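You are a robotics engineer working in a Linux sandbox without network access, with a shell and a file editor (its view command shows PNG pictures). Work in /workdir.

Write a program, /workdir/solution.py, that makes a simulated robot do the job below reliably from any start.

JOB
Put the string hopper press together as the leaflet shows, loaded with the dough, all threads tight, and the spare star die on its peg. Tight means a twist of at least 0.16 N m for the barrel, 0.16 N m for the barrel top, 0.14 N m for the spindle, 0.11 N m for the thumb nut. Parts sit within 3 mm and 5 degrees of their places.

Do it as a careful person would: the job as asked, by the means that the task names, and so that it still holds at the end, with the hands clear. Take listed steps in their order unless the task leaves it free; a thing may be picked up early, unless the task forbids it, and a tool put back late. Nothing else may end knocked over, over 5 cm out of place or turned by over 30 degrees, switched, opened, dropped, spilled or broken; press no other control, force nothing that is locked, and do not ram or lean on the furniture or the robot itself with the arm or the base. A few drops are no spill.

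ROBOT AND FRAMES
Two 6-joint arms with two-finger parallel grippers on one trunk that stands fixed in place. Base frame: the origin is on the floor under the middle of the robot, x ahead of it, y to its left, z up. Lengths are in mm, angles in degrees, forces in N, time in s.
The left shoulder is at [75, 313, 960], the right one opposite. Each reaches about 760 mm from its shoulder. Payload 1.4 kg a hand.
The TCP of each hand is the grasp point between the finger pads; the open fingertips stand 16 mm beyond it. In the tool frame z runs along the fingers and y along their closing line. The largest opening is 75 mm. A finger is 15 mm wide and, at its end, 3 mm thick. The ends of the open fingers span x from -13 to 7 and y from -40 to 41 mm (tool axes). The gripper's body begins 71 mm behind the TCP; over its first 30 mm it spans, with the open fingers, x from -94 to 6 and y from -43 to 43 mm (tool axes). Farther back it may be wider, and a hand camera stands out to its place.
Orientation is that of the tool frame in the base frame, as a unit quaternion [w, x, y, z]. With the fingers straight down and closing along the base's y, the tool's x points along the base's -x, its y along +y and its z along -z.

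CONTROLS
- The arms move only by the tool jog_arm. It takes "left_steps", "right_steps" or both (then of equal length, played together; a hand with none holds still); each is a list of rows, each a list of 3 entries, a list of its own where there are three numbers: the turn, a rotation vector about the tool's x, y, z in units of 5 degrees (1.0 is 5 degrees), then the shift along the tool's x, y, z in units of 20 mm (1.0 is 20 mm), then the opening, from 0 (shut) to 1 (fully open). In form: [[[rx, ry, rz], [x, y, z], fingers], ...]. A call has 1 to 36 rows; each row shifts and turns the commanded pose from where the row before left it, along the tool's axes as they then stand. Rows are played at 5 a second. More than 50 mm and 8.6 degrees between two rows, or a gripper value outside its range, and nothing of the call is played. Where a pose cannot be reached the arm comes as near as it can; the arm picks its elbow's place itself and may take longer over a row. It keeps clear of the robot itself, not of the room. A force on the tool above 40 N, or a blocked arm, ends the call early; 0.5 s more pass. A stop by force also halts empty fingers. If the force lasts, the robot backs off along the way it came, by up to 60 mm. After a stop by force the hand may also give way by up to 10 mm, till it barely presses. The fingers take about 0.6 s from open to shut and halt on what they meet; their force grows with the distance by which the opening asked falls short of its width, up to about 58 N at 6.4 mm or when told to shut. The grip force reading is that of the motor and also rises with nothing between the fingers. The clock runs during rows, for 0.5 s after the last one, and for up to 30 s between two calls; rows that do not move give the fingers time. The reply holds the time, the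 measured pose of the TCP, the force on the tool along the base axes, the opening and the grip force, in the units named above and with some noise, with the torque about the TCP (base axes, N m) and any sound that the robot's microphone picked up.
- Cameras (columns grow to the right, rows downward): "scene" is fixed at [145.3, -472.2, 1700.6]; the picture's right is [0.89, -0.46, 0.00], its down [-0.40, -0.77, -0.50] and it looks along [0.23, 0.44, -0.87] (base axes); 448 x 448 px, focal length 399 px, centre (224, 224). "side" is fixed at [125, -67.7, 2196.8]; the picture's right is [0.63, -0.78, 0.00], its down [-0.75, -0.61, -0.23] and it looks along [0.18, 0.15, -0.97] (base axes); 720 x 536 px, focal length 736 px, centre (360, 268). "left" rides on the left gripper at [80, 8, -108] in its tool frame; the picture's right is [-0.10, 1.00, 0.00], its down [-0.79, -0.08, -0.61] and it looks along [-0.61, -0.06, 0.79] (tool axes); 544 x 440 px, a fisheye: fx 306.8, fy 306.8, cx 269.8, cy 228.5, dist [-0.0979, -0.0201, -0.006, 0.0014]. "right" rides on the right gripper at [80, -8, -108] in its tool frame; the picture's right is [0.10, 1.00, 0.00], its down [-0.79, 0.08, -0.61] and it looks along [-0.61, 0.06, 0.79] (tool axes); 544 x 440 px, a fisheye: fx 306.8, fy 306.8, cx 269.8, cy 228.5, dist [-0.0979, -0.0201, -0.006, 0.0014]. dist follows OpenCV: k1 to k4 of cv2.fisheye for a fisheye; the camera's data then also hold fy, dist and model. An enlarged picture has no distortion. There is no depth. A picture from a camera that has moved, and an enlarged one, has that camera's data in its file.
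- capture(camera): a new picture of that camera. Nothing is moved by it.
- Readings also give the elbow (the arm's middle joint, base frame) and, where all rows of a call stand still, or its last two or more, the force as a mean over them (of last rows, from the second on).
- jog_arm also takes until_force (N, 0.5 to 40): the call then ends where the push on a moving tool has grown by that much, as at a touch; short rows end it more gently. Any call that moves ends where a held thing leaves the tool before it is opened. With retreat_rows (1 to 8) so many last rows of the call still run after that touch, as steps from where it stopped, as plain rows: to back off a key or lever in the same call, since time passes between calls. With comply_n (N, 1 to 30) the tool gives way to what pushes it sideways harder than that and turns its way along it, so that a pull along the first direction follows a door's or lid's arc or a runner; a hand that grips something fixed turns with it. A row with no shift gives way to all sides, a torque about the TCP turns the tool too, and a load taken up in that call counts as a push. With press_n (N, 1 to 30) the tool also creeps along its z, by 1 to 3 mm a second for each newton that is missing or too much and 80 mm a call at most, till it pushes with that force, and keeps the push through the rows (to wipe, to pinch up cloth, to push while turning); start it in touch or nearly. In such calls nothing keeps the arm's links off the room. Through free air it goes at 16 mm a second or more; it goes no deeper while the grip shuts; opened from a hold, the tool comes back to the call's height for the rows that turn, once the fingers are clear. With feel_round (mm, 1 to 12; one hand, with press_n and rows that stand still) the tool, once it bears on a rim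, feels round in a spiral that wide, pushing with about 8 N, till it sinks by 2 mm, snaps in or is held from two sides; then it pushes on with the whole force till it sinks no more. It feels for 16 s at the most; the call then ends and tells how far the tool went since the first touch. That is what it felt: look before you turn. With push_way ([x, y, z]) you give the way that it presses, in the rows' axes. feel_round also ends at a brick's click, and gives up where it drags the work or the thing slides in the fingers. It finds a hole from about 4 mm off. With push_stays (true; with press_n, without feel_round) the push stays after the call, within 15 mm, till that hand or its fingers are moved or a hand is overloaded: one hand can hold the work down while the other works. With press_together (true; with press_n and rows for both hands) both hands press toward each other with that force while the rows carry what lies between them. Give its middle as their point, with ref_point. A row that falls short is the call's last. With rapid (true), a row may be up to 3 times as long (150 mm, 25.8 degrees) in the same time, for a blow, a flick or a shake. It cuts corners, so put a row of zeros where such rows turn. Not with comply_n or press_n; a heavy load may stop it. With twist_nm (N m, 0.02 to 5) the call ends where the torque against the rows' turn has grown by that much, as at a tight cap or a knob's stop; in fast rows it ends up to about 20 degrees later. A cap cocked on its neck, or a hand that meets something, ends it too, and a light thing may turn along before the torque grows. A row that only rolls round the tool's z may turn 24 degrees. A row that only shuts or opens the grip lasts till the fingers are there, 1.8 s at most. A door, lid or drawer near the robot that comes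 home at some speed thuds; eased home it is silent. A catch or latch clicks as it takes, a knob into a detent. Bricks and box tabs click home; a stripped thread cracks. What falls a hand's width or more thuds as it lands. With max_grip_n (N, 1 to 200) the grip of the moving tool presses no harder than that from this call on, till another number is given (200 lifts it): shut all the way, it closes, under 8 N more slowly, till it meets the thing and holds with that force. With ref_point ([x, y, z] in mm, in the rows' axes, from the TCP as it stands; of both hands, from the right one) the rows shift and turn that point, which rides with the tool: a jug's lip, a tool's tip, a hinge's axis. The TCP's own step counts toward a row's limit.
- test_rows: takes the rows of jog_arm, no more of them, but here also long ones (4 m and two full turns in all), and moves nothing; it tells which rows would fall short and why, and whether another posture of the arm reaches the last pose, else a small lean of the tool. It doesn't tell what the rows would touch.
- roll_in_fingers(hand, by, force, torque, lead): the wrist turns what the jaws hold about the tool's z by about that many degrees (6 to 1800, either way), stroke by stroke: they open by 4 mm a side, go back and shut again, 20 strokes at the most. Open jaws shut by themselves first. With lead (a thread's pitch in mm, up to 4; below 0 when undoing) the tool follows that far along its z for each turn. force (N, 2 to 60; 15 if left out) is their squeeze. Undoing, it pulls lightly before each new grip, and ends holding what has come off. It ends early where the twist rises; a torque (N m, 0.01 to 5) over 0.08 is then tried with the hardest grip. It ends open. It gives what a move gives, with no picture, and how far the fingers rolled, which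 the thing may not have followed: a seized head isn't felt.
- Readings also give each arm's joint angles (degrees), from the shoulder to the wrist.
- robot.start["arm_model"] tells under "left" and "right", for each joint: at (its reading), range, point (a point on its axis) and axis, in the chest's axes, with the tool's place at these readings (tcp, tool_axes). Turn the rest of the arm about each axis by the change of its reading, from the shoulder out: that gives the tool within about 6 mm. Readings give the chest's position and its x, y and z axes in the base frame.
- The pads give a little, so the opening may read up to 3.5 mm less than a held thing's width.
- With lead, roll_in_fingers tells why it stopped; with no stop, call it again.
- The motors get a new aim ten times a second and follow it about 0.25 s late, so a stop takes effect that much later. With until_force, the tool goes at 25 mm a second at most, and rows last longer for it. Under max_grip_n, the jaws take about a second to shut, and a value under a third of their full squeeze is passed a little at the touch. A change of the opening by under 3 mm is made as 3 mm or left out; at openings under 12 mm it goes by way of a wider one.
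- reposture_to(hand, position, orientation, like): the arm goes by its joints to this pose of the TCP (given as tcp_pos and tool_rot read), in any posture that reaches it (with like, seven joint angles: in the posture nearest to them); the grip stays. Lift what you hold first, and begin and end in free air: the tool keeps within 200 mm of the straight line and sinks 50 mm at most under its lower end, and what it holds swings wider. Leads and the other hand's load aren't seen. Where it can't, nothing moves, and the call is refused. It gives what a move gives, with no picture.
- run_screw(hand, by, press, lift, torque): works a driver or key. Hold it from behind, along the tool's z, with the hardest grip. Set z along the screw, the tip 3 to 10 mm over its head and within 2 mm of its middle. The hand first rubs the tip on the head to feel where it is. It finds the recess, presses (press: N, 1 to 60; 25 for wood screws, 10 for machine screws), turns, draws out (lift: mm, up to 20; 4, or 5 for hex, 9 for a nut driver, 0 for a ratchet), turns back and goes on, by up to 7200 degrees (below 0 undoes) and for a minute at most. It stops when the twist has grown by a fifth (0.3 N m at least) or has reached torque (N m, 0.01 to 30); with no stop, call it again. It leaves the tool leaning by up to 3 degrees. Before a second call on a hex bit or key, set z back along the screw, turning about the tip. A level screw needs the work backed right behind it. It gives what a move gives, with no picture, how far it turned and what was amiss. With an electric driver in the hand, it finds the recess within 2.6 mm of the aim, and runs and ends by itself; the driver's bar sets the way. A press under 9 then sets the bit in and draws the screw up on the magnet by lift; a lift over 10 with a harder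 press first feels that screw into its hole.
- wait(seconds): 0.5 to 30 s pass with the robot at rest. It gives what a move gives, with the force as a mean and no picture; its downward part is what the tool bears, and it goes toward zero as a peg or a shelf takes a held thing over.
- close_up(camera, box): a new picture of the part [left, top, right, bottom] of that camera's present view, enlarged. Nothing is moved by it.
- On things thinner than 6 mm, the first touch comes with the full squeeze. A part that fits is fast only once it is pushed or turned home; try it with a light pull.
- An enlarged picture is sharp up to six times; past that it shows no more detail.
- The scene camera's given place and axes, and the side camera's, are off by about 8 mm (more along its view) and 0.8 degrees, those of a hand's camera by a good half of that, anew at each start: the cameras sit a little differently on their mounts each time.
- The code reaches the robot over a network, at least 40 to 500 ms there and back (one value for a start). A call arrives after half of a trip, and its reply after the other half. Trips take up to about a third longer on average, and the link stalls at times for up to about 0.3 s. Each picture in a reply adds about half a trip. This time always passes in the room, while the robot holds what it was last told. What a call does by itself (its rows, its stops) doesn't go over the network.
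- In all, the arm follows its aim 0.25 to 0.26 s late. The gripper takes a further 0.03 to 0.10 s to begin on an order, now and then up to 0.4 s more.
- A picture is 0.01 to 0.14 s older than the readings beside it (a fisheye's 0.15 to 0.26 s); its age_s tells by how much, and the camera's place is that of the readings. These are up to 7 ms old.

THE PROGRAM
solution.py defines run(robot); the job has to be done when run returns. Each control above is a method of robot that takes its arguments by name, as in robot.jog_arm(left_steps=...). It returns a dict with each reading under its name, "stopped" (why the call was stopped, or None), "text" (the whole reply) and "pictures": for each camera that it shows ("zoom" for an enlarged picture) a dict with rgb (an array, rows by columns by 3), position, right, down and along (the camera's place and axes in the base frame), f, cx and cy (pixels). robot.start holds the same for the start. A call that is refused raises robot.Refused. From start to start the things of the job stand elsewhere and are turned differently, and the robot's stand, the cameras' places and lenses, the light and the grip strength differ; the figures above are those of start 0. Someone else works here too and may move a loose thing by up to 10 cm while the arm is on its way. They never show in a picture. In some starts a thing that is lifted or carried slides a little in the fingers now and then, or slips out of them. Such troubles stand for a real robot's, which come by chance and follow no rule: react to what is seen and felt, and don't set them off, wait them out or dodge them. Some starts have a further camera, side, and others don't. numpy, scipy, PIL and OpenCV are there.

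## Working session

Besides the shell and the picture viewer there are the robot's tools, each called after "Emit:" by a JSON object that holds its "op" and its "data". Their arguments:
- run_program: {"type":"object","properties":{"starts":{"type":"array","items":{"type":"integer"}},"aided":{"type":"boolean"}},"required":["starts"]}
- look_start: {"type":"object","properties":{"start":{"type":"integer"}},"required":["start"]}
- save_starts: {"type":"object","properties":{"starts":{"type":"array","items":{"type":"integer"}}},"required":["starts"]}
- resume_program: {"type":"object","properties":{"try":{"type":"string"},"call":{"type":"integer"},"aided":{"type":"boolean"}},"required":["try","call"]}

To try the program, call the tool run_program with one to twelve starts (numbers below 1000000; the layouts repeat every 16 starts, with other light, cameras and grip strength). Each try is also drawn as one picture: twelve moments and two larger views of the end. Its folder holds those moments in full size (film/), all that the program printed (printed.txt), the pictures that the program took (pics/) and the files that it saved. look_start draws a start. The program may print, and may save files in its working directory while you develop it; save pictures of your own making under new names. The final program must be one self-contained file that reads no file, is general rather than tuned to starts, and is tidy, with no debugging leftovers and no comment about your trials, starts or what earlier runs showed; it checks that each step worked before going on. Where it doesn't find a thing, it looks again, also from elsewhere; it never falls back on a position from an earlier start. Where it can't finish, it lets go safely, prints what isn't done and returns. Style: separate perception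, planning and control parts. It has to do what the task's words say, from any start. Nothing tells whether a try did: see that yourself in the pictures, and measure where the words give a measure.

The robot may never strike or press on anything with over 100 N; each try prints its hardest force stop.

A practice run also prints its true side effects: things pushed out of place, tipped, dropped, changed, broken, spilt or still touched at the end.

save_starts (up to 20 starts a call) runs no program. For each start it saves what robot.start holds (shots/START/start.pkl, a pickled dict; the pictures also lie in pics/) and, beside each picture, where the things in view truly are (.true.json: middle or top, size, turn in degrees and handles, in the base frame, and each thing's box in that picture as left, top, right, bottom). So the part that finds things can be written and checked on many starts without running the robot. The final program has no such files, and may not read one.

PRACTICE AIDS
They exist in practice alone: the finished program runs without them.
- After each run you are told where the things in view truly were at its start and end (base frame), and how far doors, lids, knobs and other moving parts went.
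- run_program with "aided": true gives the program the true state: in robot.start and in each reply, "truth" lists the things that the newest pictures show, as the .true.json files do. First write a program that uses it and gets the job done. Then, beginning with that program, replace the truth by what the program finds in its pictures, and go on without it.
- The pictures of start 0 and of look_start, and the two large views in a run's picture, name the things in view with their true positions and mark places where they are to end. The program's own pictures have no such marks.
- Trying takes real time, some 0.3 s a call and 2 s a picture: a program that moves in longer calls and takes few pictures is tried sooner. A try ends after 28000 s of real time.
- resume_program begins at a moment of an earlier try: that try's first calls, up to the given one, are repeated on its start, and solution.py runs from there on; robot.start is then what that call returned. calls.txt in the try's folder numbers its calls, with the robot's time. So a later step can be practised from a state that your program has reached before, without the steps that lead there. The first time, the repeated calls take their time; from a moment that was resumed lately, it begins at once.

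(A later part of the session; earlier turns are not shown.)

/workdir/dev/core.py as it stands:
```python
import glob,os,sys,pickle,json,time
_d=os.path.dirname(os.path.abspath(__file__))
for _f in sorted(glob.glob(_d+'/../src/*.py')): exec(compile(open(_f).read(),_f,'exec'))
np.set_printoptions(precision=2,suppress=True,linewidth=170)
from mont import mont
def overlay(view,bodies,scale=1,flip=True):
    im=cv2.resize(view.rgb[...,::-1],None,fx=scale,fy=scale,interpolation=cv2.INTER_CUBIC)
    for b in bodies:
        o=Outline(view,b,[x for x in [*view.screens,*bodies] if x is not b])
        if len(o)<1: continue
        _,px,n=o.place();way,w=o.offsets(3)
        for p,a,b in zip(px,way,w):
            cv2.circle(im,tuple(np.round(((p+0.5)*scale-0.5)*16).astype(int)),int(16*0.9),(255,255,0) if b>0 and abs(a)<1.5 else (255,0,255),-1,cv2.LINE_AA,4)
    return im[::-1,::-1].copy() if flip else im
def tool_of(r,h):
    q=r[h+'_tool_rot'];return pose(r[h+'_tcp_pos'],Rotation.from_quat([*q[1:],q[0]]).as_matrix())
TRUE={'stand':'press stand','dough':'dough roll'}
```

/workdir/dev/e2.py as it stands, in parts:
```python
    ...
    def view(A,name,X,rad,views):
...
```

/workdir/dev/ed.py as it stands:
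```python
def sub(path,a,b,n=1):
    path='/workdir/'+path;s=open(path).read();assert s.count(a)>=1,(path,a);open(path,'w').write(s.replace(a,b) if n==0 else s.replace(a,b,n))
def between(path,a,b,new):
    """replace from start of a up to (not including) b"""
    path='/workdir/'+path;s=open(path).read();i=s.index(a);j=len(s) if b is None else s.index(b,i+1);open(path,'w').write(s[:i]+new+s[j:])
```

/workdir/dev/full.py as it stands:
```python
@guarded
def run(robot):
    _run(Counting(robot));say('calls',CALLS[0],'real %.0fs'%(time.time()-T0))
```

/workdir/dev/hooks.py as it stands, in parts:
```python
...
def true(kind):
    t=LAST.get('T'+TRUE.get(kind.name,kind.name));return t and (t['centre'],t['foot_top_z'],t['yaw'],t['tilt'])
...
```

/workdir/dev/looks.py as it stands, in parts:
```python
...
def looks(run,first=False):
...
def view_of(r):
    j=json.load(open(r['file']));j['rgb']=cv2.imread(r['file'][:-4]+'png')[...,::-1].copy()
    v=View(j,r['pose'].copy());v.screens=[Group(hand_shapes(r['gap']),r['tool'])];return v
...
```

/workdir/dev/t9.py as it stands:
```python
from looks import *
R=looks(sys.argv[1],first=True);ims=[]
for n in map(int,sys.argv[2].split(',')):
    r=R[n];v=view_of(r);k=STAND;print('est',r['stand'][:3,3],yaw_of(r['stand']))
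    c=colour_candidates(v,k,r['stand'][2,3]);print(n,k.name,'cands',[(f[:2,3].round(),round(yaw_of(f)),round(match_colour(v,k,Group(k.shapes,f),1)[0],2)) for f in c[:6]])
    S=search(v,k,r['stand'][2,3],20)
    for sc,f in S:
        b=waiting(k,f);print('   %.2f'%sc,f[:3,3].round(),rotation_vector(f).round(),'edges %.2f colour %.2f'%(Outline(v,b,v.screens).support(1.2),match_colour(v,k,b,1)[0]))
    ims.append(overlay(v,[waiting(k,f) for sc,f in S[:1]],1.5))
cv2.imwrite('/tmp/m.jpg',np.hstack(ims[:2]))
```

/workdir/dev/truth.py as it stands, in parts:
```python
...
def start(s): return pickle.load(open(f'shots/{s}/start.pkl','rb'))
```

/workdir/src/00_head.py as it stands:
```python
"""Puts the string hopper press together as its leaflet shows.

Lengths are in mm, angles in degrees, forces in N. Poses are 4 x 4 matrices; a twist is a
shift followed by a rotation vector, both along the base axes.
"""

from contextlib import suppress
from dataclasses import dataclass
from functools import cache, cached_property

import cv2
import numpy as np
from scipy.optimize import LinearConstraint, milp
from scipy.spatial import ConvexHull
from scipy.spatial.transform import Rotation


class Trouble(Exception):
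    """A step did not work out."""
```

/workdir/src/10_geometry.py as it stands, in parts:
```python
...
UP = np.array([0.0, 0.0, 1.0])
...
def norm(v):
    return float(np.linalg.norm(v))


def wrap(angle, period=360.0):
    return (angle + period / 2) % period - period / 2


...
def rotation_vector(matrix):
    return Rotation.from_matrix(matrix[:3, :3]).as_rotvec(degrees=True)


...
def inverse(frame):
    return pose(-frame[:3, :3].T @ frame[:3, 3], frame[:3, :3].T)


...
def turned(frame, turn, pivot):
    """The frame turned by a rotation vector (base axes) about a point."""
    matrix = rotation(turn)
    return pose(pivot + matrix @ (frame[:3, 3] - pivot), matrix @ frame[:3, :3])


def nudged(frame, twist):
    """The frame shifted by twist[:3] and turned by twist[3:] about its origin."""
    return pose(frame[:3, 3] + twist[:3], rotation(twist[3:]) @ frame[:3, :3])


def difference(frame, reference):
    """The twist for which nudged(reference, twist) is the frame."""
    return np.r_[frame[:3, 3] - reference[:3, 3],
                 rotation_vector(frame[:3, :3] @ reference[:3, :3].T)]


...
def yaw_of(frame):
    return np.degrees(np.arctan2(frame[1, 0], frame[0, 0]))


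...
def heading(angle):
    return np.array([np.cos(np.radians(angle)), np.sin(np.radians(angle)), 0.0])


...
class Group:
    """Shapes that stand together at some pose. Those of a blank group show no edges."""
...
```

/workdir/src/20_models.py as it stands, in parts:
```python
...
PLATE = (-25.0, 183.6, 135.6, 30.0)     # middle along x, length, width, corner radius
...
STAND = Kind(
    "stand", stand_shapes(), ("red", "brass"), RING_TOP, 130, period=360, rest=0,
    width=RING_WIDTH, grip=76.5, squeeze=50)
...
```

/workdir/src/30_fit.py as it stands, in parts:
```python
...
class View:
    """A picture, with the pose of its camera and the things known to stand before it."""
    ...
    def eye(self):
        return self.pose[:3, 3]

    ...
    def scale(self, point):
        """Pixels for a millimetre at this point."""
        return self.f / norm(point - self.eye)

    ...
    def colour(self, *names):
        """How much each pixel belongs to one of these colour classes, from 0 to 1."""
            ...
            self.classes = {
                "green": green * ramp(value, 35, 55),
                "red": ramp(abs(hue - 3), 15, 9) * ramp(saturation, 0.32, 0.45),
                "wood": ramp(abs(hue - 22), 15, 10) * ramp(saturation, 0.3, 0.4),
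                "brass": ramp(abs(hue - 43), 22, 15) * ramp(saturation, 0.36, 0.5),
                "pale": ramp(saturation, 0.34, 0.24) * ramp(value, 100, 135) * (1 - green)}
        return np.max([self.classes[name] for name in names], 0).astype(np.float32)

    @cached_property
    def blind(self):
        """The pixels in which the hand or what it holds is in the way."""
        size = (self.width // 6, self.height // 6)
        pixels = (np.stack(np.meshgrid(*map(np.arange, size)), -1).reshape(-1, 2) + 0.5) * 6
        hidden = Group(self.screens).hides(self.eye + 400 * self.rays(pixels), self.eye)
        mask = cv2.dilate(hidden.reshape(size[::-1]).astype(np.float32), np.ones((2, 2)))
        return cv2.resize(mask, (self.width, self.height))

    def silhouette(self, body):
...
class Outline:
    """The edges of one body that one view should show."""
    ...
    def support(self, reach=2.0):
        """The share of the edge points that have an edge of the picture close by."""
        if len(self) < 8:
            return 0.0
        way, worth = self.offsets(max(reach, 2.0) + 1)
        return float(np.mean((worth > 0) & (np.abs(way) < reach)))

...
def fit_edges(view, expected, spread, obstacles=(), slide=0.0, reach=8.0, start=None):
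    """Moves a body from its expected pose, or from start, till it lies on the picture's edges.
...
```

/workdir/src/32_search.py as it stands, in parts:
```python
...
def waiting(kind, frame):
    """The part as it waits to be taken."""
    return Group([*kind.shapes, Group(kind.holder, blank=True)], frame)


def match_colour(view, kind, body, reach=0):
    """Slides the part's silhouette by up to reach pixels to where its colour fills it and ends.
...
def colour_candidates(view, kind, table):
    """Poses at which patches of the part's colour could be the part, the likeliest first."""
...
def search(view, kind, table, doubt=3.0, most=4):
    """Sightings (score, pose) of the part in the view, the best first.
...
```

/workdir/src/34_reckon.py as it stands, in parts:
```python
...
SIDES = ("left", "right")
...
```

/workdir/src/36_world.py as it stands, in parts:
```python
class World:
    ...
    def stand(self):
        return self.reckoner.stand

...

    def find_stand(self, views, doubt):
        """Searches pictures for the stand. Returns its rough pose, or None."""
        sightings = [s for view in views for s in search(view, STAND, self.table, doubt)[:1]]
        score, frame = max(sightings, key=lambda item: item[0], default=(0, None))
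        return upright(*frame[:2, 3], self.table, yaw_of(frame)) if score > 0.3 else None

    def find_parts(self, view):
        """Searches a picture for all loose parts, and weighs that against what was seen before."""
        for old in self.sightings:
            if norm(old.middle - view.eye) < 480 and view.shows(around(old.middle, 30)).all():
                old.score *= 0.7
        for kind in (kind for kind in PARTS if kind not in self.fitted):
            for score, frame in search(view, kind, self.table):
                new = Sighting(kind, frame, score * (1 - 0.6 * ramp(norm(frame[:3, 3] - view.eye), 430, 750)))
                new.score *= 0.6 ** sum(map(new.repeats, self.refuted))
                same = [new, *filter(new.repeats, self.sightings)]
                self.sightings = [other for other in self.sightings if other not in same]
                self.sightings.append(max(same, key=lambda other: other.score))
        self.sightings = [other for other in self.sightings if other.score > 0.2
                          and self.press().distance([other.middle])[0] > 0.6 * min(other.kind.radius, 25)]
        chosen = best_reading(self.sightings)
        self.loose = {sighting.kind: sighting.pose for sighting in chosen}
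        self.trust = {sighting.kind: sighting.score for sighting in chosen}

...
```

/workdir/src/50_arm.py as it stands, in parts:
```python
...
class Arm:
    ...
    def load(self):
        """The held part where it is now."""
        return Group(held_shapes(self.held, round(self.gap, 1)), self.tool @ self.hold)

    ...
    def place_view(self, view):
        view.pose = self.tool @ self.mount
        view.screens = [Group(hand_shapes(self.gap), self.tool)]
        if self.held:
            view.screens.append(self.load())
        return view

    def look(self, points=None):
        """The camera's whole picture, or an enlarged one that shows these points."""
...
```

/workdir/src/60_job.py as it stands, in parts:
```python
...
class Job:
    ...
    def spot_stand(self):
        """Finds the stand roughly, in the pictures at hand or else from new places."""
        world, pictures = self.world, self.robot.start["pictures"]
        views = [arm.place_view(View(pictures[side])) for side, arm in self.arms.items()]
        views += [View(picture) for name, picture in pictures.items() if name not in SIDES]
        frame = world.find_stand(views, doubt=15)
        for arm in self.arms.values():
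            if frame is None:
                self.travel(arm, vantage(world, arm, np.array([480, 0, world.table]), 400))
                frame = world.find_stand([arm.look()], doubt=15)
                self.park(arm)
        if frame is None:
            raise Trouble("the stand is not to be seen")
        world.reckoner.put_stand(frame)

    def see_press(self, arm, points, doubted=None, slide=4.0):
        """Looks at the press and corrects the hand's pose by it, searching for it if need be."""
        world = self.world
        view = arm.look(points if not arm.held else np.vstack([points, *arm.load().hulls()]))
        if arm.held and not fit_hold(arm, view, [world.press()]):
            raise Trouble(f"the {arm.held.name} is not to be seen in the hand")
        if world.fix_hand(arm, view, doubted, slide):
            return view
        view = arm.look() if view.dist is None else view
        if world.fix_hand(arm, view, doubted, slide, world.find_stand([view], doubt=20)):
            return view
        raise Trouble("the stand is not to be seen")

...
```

```bash
cd /workdir/dev; cat > /tmp/e.py <<'EOF'
import sys; sys.path.insert(0,'/workdir/dev')
from ed import *
between('src/32_search.py','def search(','@dataclass(eq=False)\nclass Sighting','''def search(view, kind, table, doubt=3.0):
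    """Sightings (score, pose) of the part in the view, the best first.

    doubt is how far the table's height and the camera's place may be off.
    """
    spread = (15, 15, doubt + 2, doubt / 6, doubt / 6, 10 if kind.period > 90 else 0.01)
    sightings = []
    for level in table + doubt * np.array([0, -1.5, 1.5] if doubt > 10 else [0]):
        for frame in colour_candidates(view, kind, level)[:4]:
            reach = np.clip(doubt * view.scale(frame[:3, 3]), 10 if kind is STAND else 5, 20)
            seen = fit_edges(view, waiting(kind, frame), spread, reach=reach)
            body = waiting(kind, seen.pose)
            edges = Outline(view, body, view.screens).support(1.2)
            sightings.append((edges * max(match_colour(view, kind, body, 1)[0], 0), seen.pose))
    return sorted(sightings, key=lambda item: -item[0])


''')
EOF
python3 /tmp/e.py; time python3 t9.py 048_start8 24,5
```

```text
est [605.23 121.42 721.05] 10.852363305791373
24 stand cands [(array([544.,  55.]), -168, 0.79), (array([541.,  55.]), 180, 0.75), (array([571.,  55.]), 12, 0.75), (array([566.,  64.]), 0, 0.58), (array([521.,  62.]), 156, 0.53), (array([557.,  68.]), 24, 0.52)]
   0.33 [551.  63. 704.] [   1.    2. -172.] edges 0.39 colour 0.84
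   0.32 [549.  63. 704.] [   2.    1. -173.] edges 0.38 colour 0.83
   0.32 [599.  73. 696.] [1. 1. 6.] edges 0.40 colour 0.80
   0.28 [546.  58. 714.] [  -3.   -5. -173.] edges 0.34 colour 0.81
   0.25 [551.  60. 715.] [   3.   -1. -171.] edges 0.31 colour 0.80
   0.24 [572.  58. 724.] [ 2. -3. 12.] edges 0.32 colour 0.75
   0.24 [538.  36. 744.] [  -3.   -9. -172.] edges 0.34 colour 0.69
   0.23 [827.  -5. 693.] [  -1.    2. -169.] edges 0.43 colour 0.54
   0.21 [574.  62. 723.] [-1. -3.  4.] edges 0.28 colour 0.74
   0.18 [588.  51. 741.] [ 1.  1. 10.] edges 0.26 colour 0.71
   0.18 [538.  44. 746.] [   0.   -0. -155.] edges 0.26 colour 0.69
   0.16 [530.  37. 749.] [  -2.    2. -147.] edges 0.23 colour 0.67
est [597.5  110.75 720.  ] 6.279628452699737
5 stand cands [(array([604.,  74.]), 12, 0.91), (array([604.,  69.]), 0, 0.83), (array([555.,  65.]), -168, 0.81), (array([590.,  69.]), 0, 0.71), (array([588.,  79.]), 12, 0.71), (array([547.,  62.]), -156, 0.67)]
   0.83 [603.  73. 723.] [-2. -1.  9.] edges 0.90 colour 0.93
   0.83 [603.  73. 723.] [-2. -1.  9.] edges 0.89 colour 0.93
   0.83 [603.  73. 724.] [-2. -1.  9.] edges 0.89 colour 0.93
   0.39 [593.  75. 733.] [ 1. -2.  9.] edges 0.45 colour 0.86
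   0.34 [553.  66. 724.] [   1.   -2. -171.] edges 0.41 colour 0.84
   0.30 [550.  71. 748.] [   2.   -1. -171.] edges 0.36 colour 0.84
   0.29 [596.  71. 722.] [-0. -2.  4.] edges 0.35 colour 0.83
   0.26 [554.  74. 743.] [  -1.    2. -179.] edges 0.33 colour 0.78
   0.24 [556.  62. 704.] [   1.   -0. -171.] edges 0.32 colour 0.74
   0.14 [558.  61. 694.] [-0.  3. 98.] edges 0.22 colour 0.63
   0.13 [559.  60. 691.] [ -3.  -0. 100.] edges 0.20 colour 0.64
   0.10 [548.  81. 693.] [ -1.   1. 109.] edges 0.18 colour 0.56
real	0m21.757s
user	0m21.805s
sys	0m0.040s
```

```bash
cd /workdir/dev; cat > t10.py <<'EOF'
from looks import *
import copy
def tinted(view,names):
    v=copy.copy(view);v.smoothed={};v.rgb=np.repeat(200*view.colour(*names)[...,None],3,2);return v
def search2(view,table,doubt):
    spread=(25,25,doubt+2,doubt/6,doubt/6,10);out=[];mv=tinted(view,STAND.colours)
    for frame in colour_candidates(view,STAND,table)[:4]:
        plate=Group([STAND.shapes[0],Group(STAND.shapes[1:],blank=True)],frame);p=frame
        for _ in range(2): p=fit_edges(mv,plate,spread,reach=20,start=p).pose
        s=fit_edges(view,waiting(STAND,frame),spread,reach=10,start=p);b=waiting(STAND,s.pose)
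        out.append((Outline(view,b,view.screens).support(1.2)*max(match_colour(view,STAND,b,1)[0],0),s.pose))
    return sorted(out,key=lambda i:-i[0])
R=looks('048_start8',first=True)
for n in (24,5):
    r=R[n];v=view_of(r);t0=time.time();print([(round(s,2),f[:3,3].round(),rotation_vector(f).round()) for s,f in search2(v,720,20)],time.time()-t0)
# robustness: perturb the camera in several whole pictures
rng=np.random.default_rng(0)
for run in ('048_start8','048_start4','048_start6','048_start9','048_start1','048_start10'):
    R=looks(run);ns=[n for n,r in R.items() if r['f']<320 and 0<n<32 and 'file' in r and r['gap']>70]
    ns=[ns[0],[n for n in ns if R[n]['side']=='right'][0]]
    for n in ns:
        r=R[n]
        if run=='048_start8' and n>20: continue
        res=[]
        for i in range(5):
            v=view_of(r);tw=np.r_[rng.normal(0,20,3),rng.normal(0,3,3)];P=nudged(v.pose,tw);G=P@inverse(v.pose);v.pose=P;v.screens[0].pose=G@v.screens[0].pose
            T=G@r['stand']
            for S in (search2(v,r['stand'][2,3],20),):
                d=difference(S[0][1],T) if S else np.full(6,99)
                res.append('%.2f/%d,%d'%(S[0][0] if S else 0,norm(d[:3]),norm(d[3:])))
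        print(run,n,*res)
EOF
python3 t10.py
```

```text
[(0.79, array([597.,  68., 707.]), array([-3.,  3.,  8.])), (0.79, array([597.,  68., 707.]), array([-3.,  3.,  8.])), (0.34, array([547.,  60., 710.]), array([  -4.,   -4., -171.])), (0.34, array([547.,  60., 710.]), array([  -4.,   -4., -171.]))] 3.3673980236053467
[(0.84, array([603.,  73., 723.]), array([-2., -1.,  9.])), (0.83, array([603.,  73., 723.]), array([-2., -1.,  9.])), (0.83, array([603.,  73., 723.]), array([-2., -1.,  9.])), (0.35, array([553.,  66., 724.]), array([   1.,   -2., -171.]))] 2.446505069732666
048_start8 5 0.83/1,0 0.83/1,0 0.83/1,0 0.83/1,0 0.83/1,0
048_start4 5 0.83/0,0 0.83/0,0 0.83/0,0 0.83/0,0 0.82/0,0
048_start4 26 0.36/407,151 0.79/1,0 0.34/49,179 0.79/1,0 0.34/50,178
048_start6 5 0.88/1,0 0.88/1,0 0.88/1,0 0.88/1,0 0.88/1,0
048_start6 22 0.84/2,0 0.84/2,0 0.84/2,0 0.84/2,0 0.85/2,0
048_start9 5 0.81/1,0 0.82/1,0 0.81/1,0 0.81/1,0 0.81/1,0
048_start9 22 0.83/0,0 0.82/0,0 0.82/0,0 0.83/0,0 0.82/0,0
048_start1 5 0.82/0,0 0.81/0,0 0.82/0,0 0.82/0,0 0.81/0,0
048_start1 22 0.82/0,0 0.82/0,0 0.82/0,0 0.82/0,0 0.82/0,0
048_start10 5 0.81/0,0 0.82/0,0 0.24/52,22 0.82/0,0 0.81/0,0
048_start10 22 0.36/17,7 0.82/0,0 0.30/49,179 0.82/0,0 0.82/0,0
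```

```bash
cd /workdir/dev; cat > /tmp/e.py <<'EOF'
import sys; sys.path.insert(0,'/workdir/dev')
from ed import *
between('src/32_search.py','def search(','@dataclass(eq=False)\nclass Sighting','''def rate_sighting(view, kind, frame):
    """How well edges and colour bear out that the part is at this pose, from 0 to 1."""
    body = waiting(kind, frame)
    return Outline(view, body, view.screens).support(1.2) * max(match_colour(view, kind, body, 1)[0], 0)


def search(view, kind, table):
    """Poses at which a loose part may be, each after its score."""
    spread = (15, 15, 5, 0.5, 0.5, 10 if kind.period > 90 else 0.01)
    frames = [fit_edges(view, waiting(kind, frame), spread, reach=5).pose
              for frame in colour_candidates(view, kind, table)[:4]]
    return [(rate_sighting(view, kind, frame), frame) for frame in frames]


def search_stand(view, table):
    """The score and the pose of the likeliest stand, with the camera's pose known only roughly.

    Its plate is first laid on the outline of the red patch, and then tried both ways round.
    """
    spread, patch, best = (25, 25, 22, 3.5, 3.5, 10), view.stencil(*STAND.colours), (0.0, None)
    half_turn = turned(np.eye(4), UP * 180, np.array([PLATE[0], 0, 0]))
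    for frame in colour_candidates(view, STAND, table)[:6]:
        plate = Group([STAND.shapes[0], Group(STAND.shapes[1:], blank=True)], frame)
        for flip in (np.eye(4), half_turn):
            plate.pose = frame = frame @ flip
            for _ in range(2):
                frame = fit_edges(patch, plate, spread, reach=20, start=frame).pose
            seen = fit_edges(view, waiting(STAND, plate.pose), spread, reach=10, start=frame).pose
            best = max(best, (rate_sighting(view, STAND, seen), seen), key=lambda item: item[0])
            if best[0] > 0.65:
                return best
    return best


''')
sub('src/30_fit.py','''    @cached_property
    def blind(self):''','''    def stencil(self, *names):
        """The same view, with these colour classes white and all else black."""
        view = copy(self)
        view.rgb, view.smoothed = np.dstack([200 * self.colour(*names)] * 3), {}
        return view

    @cached_property
    def blind(self):''')
sub('src/00_head.py','from dataclasses','from copy import copy\nfrom dataclasses')
between('src/36_world.py','    def find_stand(','    def find_parts','''    def find_stand(self, *views):
        """Searches pictures for the stand. Returns the pose that it seems to have, or None."""
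        for view in views:
            score, frame = search_stand(view, self.table)
            if score > 0.45:
                return frame
        return None

''')
between('src/60_job.py','        views = [arm.place_view(View(pictures[side]))','        for arm in self.arms.values():\n            if frame is None','''        frame = world.find_stand(
            *(View(picture) for name, picture in pictures.items() if name not in SIDES),
            *(arm.place_view(View(pictures[side])) for side, arm in self.arms.items()))
''')
sub('src/60_job.py','world.find_stand([arm.look()], doubt=15)','world.find_stand(arm.look())')
sub('src/60_job.py','world.find_stand([view], doubt=20)','world.find_stand(view)',0)
EOF
python3 /tmp/e.py; python3 - <<'EOF'
import re
s=open('t10.py').read()
s=s[:s.index('def tinted')]+"def search2(v,t,d): return [search_stand(v,t)]\n"+s[s.index("rng=np"):].replace("S[0][1],T) if S else","S[0][1],T) if S[0][1] is not None else")
open('t10.py','w').write(s)
EOF
time python3 t10.py; python3 - <<'EOF'
from looks import *
for k in range(16):
    f='/workdir/shots/%d/start.pkl'%k
    if not os.path.exists(f): continue
    st=pickle.load(open(f,'rb'));t=[t for t in json.load(open(glob.glob('/workdir/shots/%d/pics/*scene.true.json'%k)[0])) if t['name']=='press stand'][0]
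    ring=np.array(t['centre'][:2])+25*heading(t['yaw'])[:2];out=[]
    for name,p in st['pictures'].items():
        if name in SIDES: continue
        t0=time.time();s,fr=search_stand(View(p),720);out.append((name,round(s,2),fr is not None and ((fr[:2,3]-ring).round().tolist(),round(fr[2,3]),round(wrap(yaw_of(fr)-t['yaw']))),round(time.time()-t0)))
    print(k,*out)
EOF
```

```text
048_start8 5 0.83/1,0 0.83/1,0 0.82/1,0 0.83/1,0 0.83/1,0
048_start4 5 0.83/0,0 0.82/0,0 0.82/0,0 0.83/0,0 0.82/0,0
048_start4 26 0.79/1,0 0.79/1,0 0.79/1,0 0.80/1,0 0.79/1,0
048_start6 5 0.88/1,0 0.88/1,0 0.88/1,0 0.88/1,0 0.88/1,0
048_start6 22 0.84/2,0 0.84/2,0 0.84/2,0 0.84/2,0 0.84/2,0
048_start9 5 0.81/1,0 0.81/1,0 0.81/1,0 0.82/1,0 0.81/1,0
048_start9 22 0.83/0,0 0.82/0,0 0.83/0,0 0.82/0,0 0.82/0,0
048_start1 5 0.82/0,0 0.81/0,0 0.81/0,0 0.81/0,0 0.81/0,0
048_start1 22 0.82/0,0 0.82/0,0 0.82/0,0 0.82/0,0 0.82/0,0
048_start10 5 0.81/0,0 0.82/0,0 0.29/51,179 0.82/0,0 0.82/0,0
048_start10 22 0.82/0,0 0.82/0,0 0.82/0,0 0.82/0,0 0.82/0,0
real	1m54.052s
user	1m53.715s
sys	0m0.458s
Traceback (most recent call last):
  File "<stdin>", line 5, in <module>
TypeError: string indices must be integers, not 'str'
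```

```bash
cd /workdir/dev; cat > t11.py <<'EOF'
from looks import *
for k in range(16):
    f='/workdir/shots/%d/start.pkl'%k
    if not os.path.exists(f): continue
    st=pickle.load(open(f,'rb'));T=json.load(open(glob.glob('/workdir/shots/%d/pics/*scene.true.json'%k)[0]));T=T if isinstance(T,list) else [v for v in T.values() if isinstance(v,list)][0]
    t=[t for t in T if t['name']=='press stand'][0]
    ring=np.array(t['centre'][:2])+25*heading(t['yaw'])[:2];out=[]
    for name,p in st['pictures'].items():
        if name in SIDES: continue
        t0=time.time();s,fr=search_stand(View(p),720);out.append((name,round(s,2),fr is not None and ((fr[:2,3]-ring).round().tolist(),round(fr[2,3]),round(wrap(yaw_of(fr)-t['yaw']))),round(time.time()-t0)))
    print(k,*out)
EOF
python3 t11.py
```

```text
0 ('scene', 0.76, ([-0.0, -13.0], 733, -1), 1) ('side', 0.81, ([-3.0, 1.0], 729, 0), 1)
1 ('scene', 0.8, ([-12.0, -6.0], 717, 0), 1) ('side', 0.45, ([2.0, -0.0], 722, 0), 3)
2 ('scene', 0.0, False, 0) ('side', 0.81, ([-0.0, -1.0], 721, 1), 1)
3 ('scene', 0.0, False, 0) ('side', 0.74, ([-1.0, 9.0], 723, 0), 1)
4 ('scene', 0.83, ([-9.0, -11.0], 729, 1), 1) ('side', 0.16, ([90.0, -192.0], 722, -144), 2)
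5 ('scene', 0.71, ([-18.0, 10.0], 720, 0), 1) ('side', 0.41, ([-10.0, -2.0], 712, -1), 2)
6 ('scene', 0.73, ([2.0, -0.0], 720, -1), 1) ('side', 0.29, ([8.0, 7.0], 723, 0), 2)
7 ('scene', 0.71, ([11.0, -14.0], 723, -1), 1) ('side', 0.8, ([-5.0, 2.0], 722, 0), 1)
8 ('scene', 0.76, ([0.0, 28.0], 726, 0), 0) ('side', 0.19, ([-9.0, 5.0], 708, 1), 3)
9 ('scene', 0.63, ([11.0, -10.0], 722, 0), 2) ('side', 0.33, ([-8.0, 13.0], 719, 0), 2)
10 ('scene', 0.12, ([10.0, 135.0], 713, 19), 1) ('side', 0.81, ([4.0, -7.0], 722, -1), 1)
11 ('scene', 0.77, ([3.0, 10.0], 706, -1), 1) ('side', 0.19, ([-5.0, 10.0], 722, -1), 2)
12 ('scene', 0.82, ([7.0, -6.0], 731, -1), 1) ('side', 0.83, ([-7.0, 8.0], 727, 0), 2)
13 ('scene', 0.81, ([5.0, -7.0], 726, 1), 1) ('side', 0.47, ([-4.0, 4.0], 699, 0), 2)
14 ('scene', 0.8, ([-31.0, -6.0], 721, 1), 1) ('side', 0.71, ([9.0, 3.0], 718, 0), 1)
15 ('scene', 0.76, ([3.0, 8.0], 726, 1), 1) ('side', 0.14, ([-52.0, -72.0], 719, 174), 1)
```

```bash
cd /workdir/runs/048_start6; grep "WATCH\|TROUBLE\|CLAIMS\|TEXT" dev.log | cut -c1-180 | grep -v "WATCH bring\|WATCH put_in\|WATCH place\|WATCH confirm"; tail -32 dev.log | cut -c1-220
```

```text
[18] CLAIMS star die 0.92(12) brass die 0.77(15) barrel 0.30(23) dough 0.76(16) piston 0.30(707) barrel top 0.82(16) spindle 0.21(818) thumb nut 0.26(404)
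[36] CLAIMS star die 0.92(12) brass die 0.77(15) barrel 0.81(30) dough 0.76(16) piston 0.94(26) barrel top 0.82(16) spindle 0.54(32) cross handle 0.83(28) thumb nut 0.82(28)
[37] WATCH prepare None  None 
[42] WATCH step_back None  None 
[59] WATCH draw_stand_near None  None 
[69] WATCH take star die  off [  6. 415.] z 29 yaw 166 tilt 1 stand [379.  96.] 105 
[84] WATCH fit star die est z 19.8 off [-2. -0.] z 20 yaw 109 tilt 0 stand [379.  96.] 105 
[92] WATCH take brass die  off [ 31. 225.] z 29 yaw 166 tilt 0 stand [379.  96.] 105 
[103] WATCH fit brass die est z 79.0 off [ 0. -0.] z 79 yaw 132 tilt 0 stand [379.  96.] 105 
[113] WATCH take barrel  off [ 165. -198.] z 15 yaw 167 tilt 1 stand [379.  96.] 105 
[240] TEXT jog_arm stopped in row 5 (right hand): the force on the tool passed its limit at 40 N (the readings are from after the stop); the commanded pose is now the measured one 
[241] TEXT reposture_to None ['stops so far: 1, the hardest at 40 N']
[242] TEXT jog_arm stopped in row 6 (right hand): the arm was blocked; the commanded pose is now the measured one ['stops so far: 2, the hardest at 40 N', 'stopped in row 6 (right 
[243] TEXT reposture_to None ['stops so far: 2, the hardest at 40 N']
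[244] TEXT jog_arm None ['stops so far: 2, the hardest at 40 N']
[245] TEXT jog_arm None ['stops so far: 2, the hardest at 40 N']
[246] TEXT jog_arm stopped in row 6 (right hand): the arm was blocked; the commanded pose is now the measured one ['stops so far: 3, the hardest at 40 N', 'stopped in row 6 (right 
[247] TEXT reposture_to None ['stops so far: 3, the hardest at 40 N']
[248] TEXT jog_arm None ['stops so far: 3, the hardest at 40 N']
[248] WATCH step_back None  None 
[249] TEXT jog_arm None ['stops so far: 3, the hardest at 40 N']
[237] fit fix_hand sup 0.09 d [ 4.66 16.01 -0.02  0.02 -0.02  0.05] sd [0.47 0.58 0.76 0.21 0.21 0.66]
[238] fit fix_hand sup 0.27 d [-0.17 -0.19 -0.11 -0.02  0.01  0.01] sd [0.49 0.6  0.76 0.21 0.2  0.25]
[238] fit fix_hand sup 0.28 d [-2.42  4.53  0.12  0.02  0.02  1.23] sd [0.48 0.62 0.79 0.22 0.21 1.13]
[238] fit fix_hand sup 0.72 d [13.73 23.    0.18  0.03 -0.07  0.84] sd [0.34 0.49 0.74 0.21 0.19 0.36]
[238] fit fix_hand sup 0.31 d [ 8.67 11.25  0.07  0.01 -0.01  0.62] sd [0.47 0.67 0.81 0.22 0.21 1.05]
[238] fit fix_hand sup 0.44 d [ 3.09 19.83  0.18  0.02  0.    0.44] sd [0.42 0.65 0.77 0.21 0.21 0.68]
[238] fit fix_hand sup 0.32 d [ 1.7  20.56  0.23  0.03  0.01  1.7 ] sd [0.46 0.74 0.78 0.22 0.21 0.5 ]
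[238] fit fix_hand sup 0.33 d [ 3.51 19.98  0.2   0.03  0.01  0.67] sd [0.58 0.72 0.77 0.22 0.21 0.61]
[238] fit fix_hand sup 0.72 d [13.85 23.06  0.16 -0.   -0.04  0.61] sd [0.33 0.48 0.74 0.21 0.19 0.34]
[239] r settle<line_up t370 tip [394.  114.6 831.8] lag [  0.27  13.04 -14.18   0.78   0.77  -0.86] mv [  0.5   11.69 -12.13   5.71  -0.71   1.58] gap 52.3 31.6 f [-1.2 -3.1 13.3] m [0.01, 0.26, 0.17]
[240] TEXT jog_arm stopped in row 5 (right hand): the force on the tool passed its limit at 40 N (the readings are from after the stop); the commanded pose is now the measured one ['stops so far: 1, the hardest at 40 N',
[240] r settle<line_up t372 tip [373.7 180.9 749.6] lag [ -2.56  32.09 -10.56  15.87   9.88  -2.5 ] mv [  3.21  11.55  -3.55 -14.59  -8.47   1.14] gap 51.7 34.2 f [-3.5 -0.3  0.3] m [0.2, 0.04, -0.03]
[241] TEXT reposture_to None ['stops so far: 1, the hardest at 40 N']
[241] r send<settle t373 tip [382.1 197.4 780.7] lag [-0.04  3.87 -1.62  3.38  0.43  0.01] mv [ 0.04 -3.82  1.67 -2.98 -0.42  0.05] gap 51.7 34.2 f [-3.8 -4.8  2.8] m [-0.01, -0.05, -0.01]
[242] TEXT jog_arm stopped in row 6 (right hand): the arm was blocked; the commanded pose is now the measured one ['stops so far: 2, the hardest at 40 N', 'stopped in row 6 (right hand): the arm was blocked; the commande
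[242] r settle<line_up t375 tip [373.1 193.2 747.6] lag [ -2.52  35.91 -20.01  24.6   13.75  -2.72] mv [-0.5   0.03  7.8  -5.54 -3.76 -0.12] gap 50.7 34.5 f [-12.2 -10.5   2.6] m [0.2, 0.07, 0.05]
[243] TEXT reposture_to None ['stops so far: 2, the hardest at 40 N']
[243] r send<settle t376 tip [372.4 197.8 749.4] lag [-0.23 -1.73  3.98 -1.63  0.37  0.02] mv [ 0.23  1.74 -3.98  1.67 -0.35 -0.02] gap 50.4 33.4 f [ 6.2  9.5 -3.9] m [-0.21, 0.01, -0.05]
[244] TEXT jog_arm None ['stops so far: 2, the hardest at 40 N']
[244] r settle<line_up t377 tip [392.2 163.7 803.8] lag [ -1.8   10.23 -19.58  15.17   4.65  -0.38] mv [-1.02 -8.65  3.54  7.67  8.98 -2.68] gap 50.4 32.8 f [-6.8 -0.9 -2.8] m [0.18, -0.02, -0.02]
[245] TEXT jog_arm None ['stops so far: 2, the hardest at 40 N']
[245] r settle<line_up t379 tip [388.8 161.6 774. ] lag [ -1.93  13.34 -12.1   12.39   6.55  -1.53] mv [-0.25  7.01 -7.5   2.59 -1.3   2.54] gap 50.4 33.4 f [-2.6  6.2 10.7] m [-0.01, -0.07, -0.06]
[246] TEXT jog_arm stopped in row 6 (right hand): the arm was blocked; the commanded pose is now the measured one ['stops so far: 3, the hardest at 40 N', 'stopped in row 6 (right hand): the arm was blocked; the commande
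[246] r settle<line_up t380 tip [372.6 203.3 733.4] lag [ -3.74  34.52 -20.62  28.72  14.13  -2.  ] mv [  1.76   1.31   8.57 -15.89  -7.28  -0.07] gap 49.0 34.6 f [-18.1 -16.6   2.3] m [0.2, -0.13, 0.04]
[247] TEXT reposture_to None ['stops so far: 3, the hardest at 40 N']
[247] r send<settle t382 tip [378.3 219.1 750. ] lag [-0.12  1.96 -1.3   4.19  0.97  0.  ] mv [ 0.12 -1.92  1.34 -3.86 -0.95  0.04] gap 48.9 33.7 f [-9.7 -9.2 -0.8] m [-0.03, -0.1, 0.01]
[248] TEXT jog_arm None ['stops so far: 3, the hardest at 40 N']
[248] r relax<step_back t383 tip [376.4 218.7 751.4] lag [-0.05  0.29 -0.25 -0.35  0.22 -0.18] mv [ 0.05 -0.29  0.25  0.33 -0.21  0.18] gap 48.9 33.6 f [ -9.3 -10.6  -0.2] m [-0.03, -0.06, 0.02]
[248] WATCH step_back None  None 
[249] TEXT jog_arm None ['stops so far: 3, the hardest at 40 N']
[249] r follow<travel t390 tip [ 306.6 -412.2  953.9] lag [-0.45 -0.72  0.56 -0.5   0.18  0.07] mv [-77.87 -77.27  80.86  15.97  30.5   47.08] gap 48.9 33.5 f [ 3.5 -0.8 -1.8] m [0.05, 0.02, 0.03]
[249] calls 249 real 445s
```

```bash
cd /workdir; wc -l src/*.py dev/hooks.py dev/full.py
```

```text
    20 src/00_head.py
   303 src/10_geometry.py
   173 src/20_models.py
    41 src/25_chain.py
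   250 src/30_fit.py
   138 src/32_search.py
    88 src/34_reckon.py
   205 src/36_world.py
   271 src/40_plan.py
   246 src/50_arm.py
   498 src/60_job.py
   109 dev/hooks.py
     3 dev/full.py
  2345 total
```

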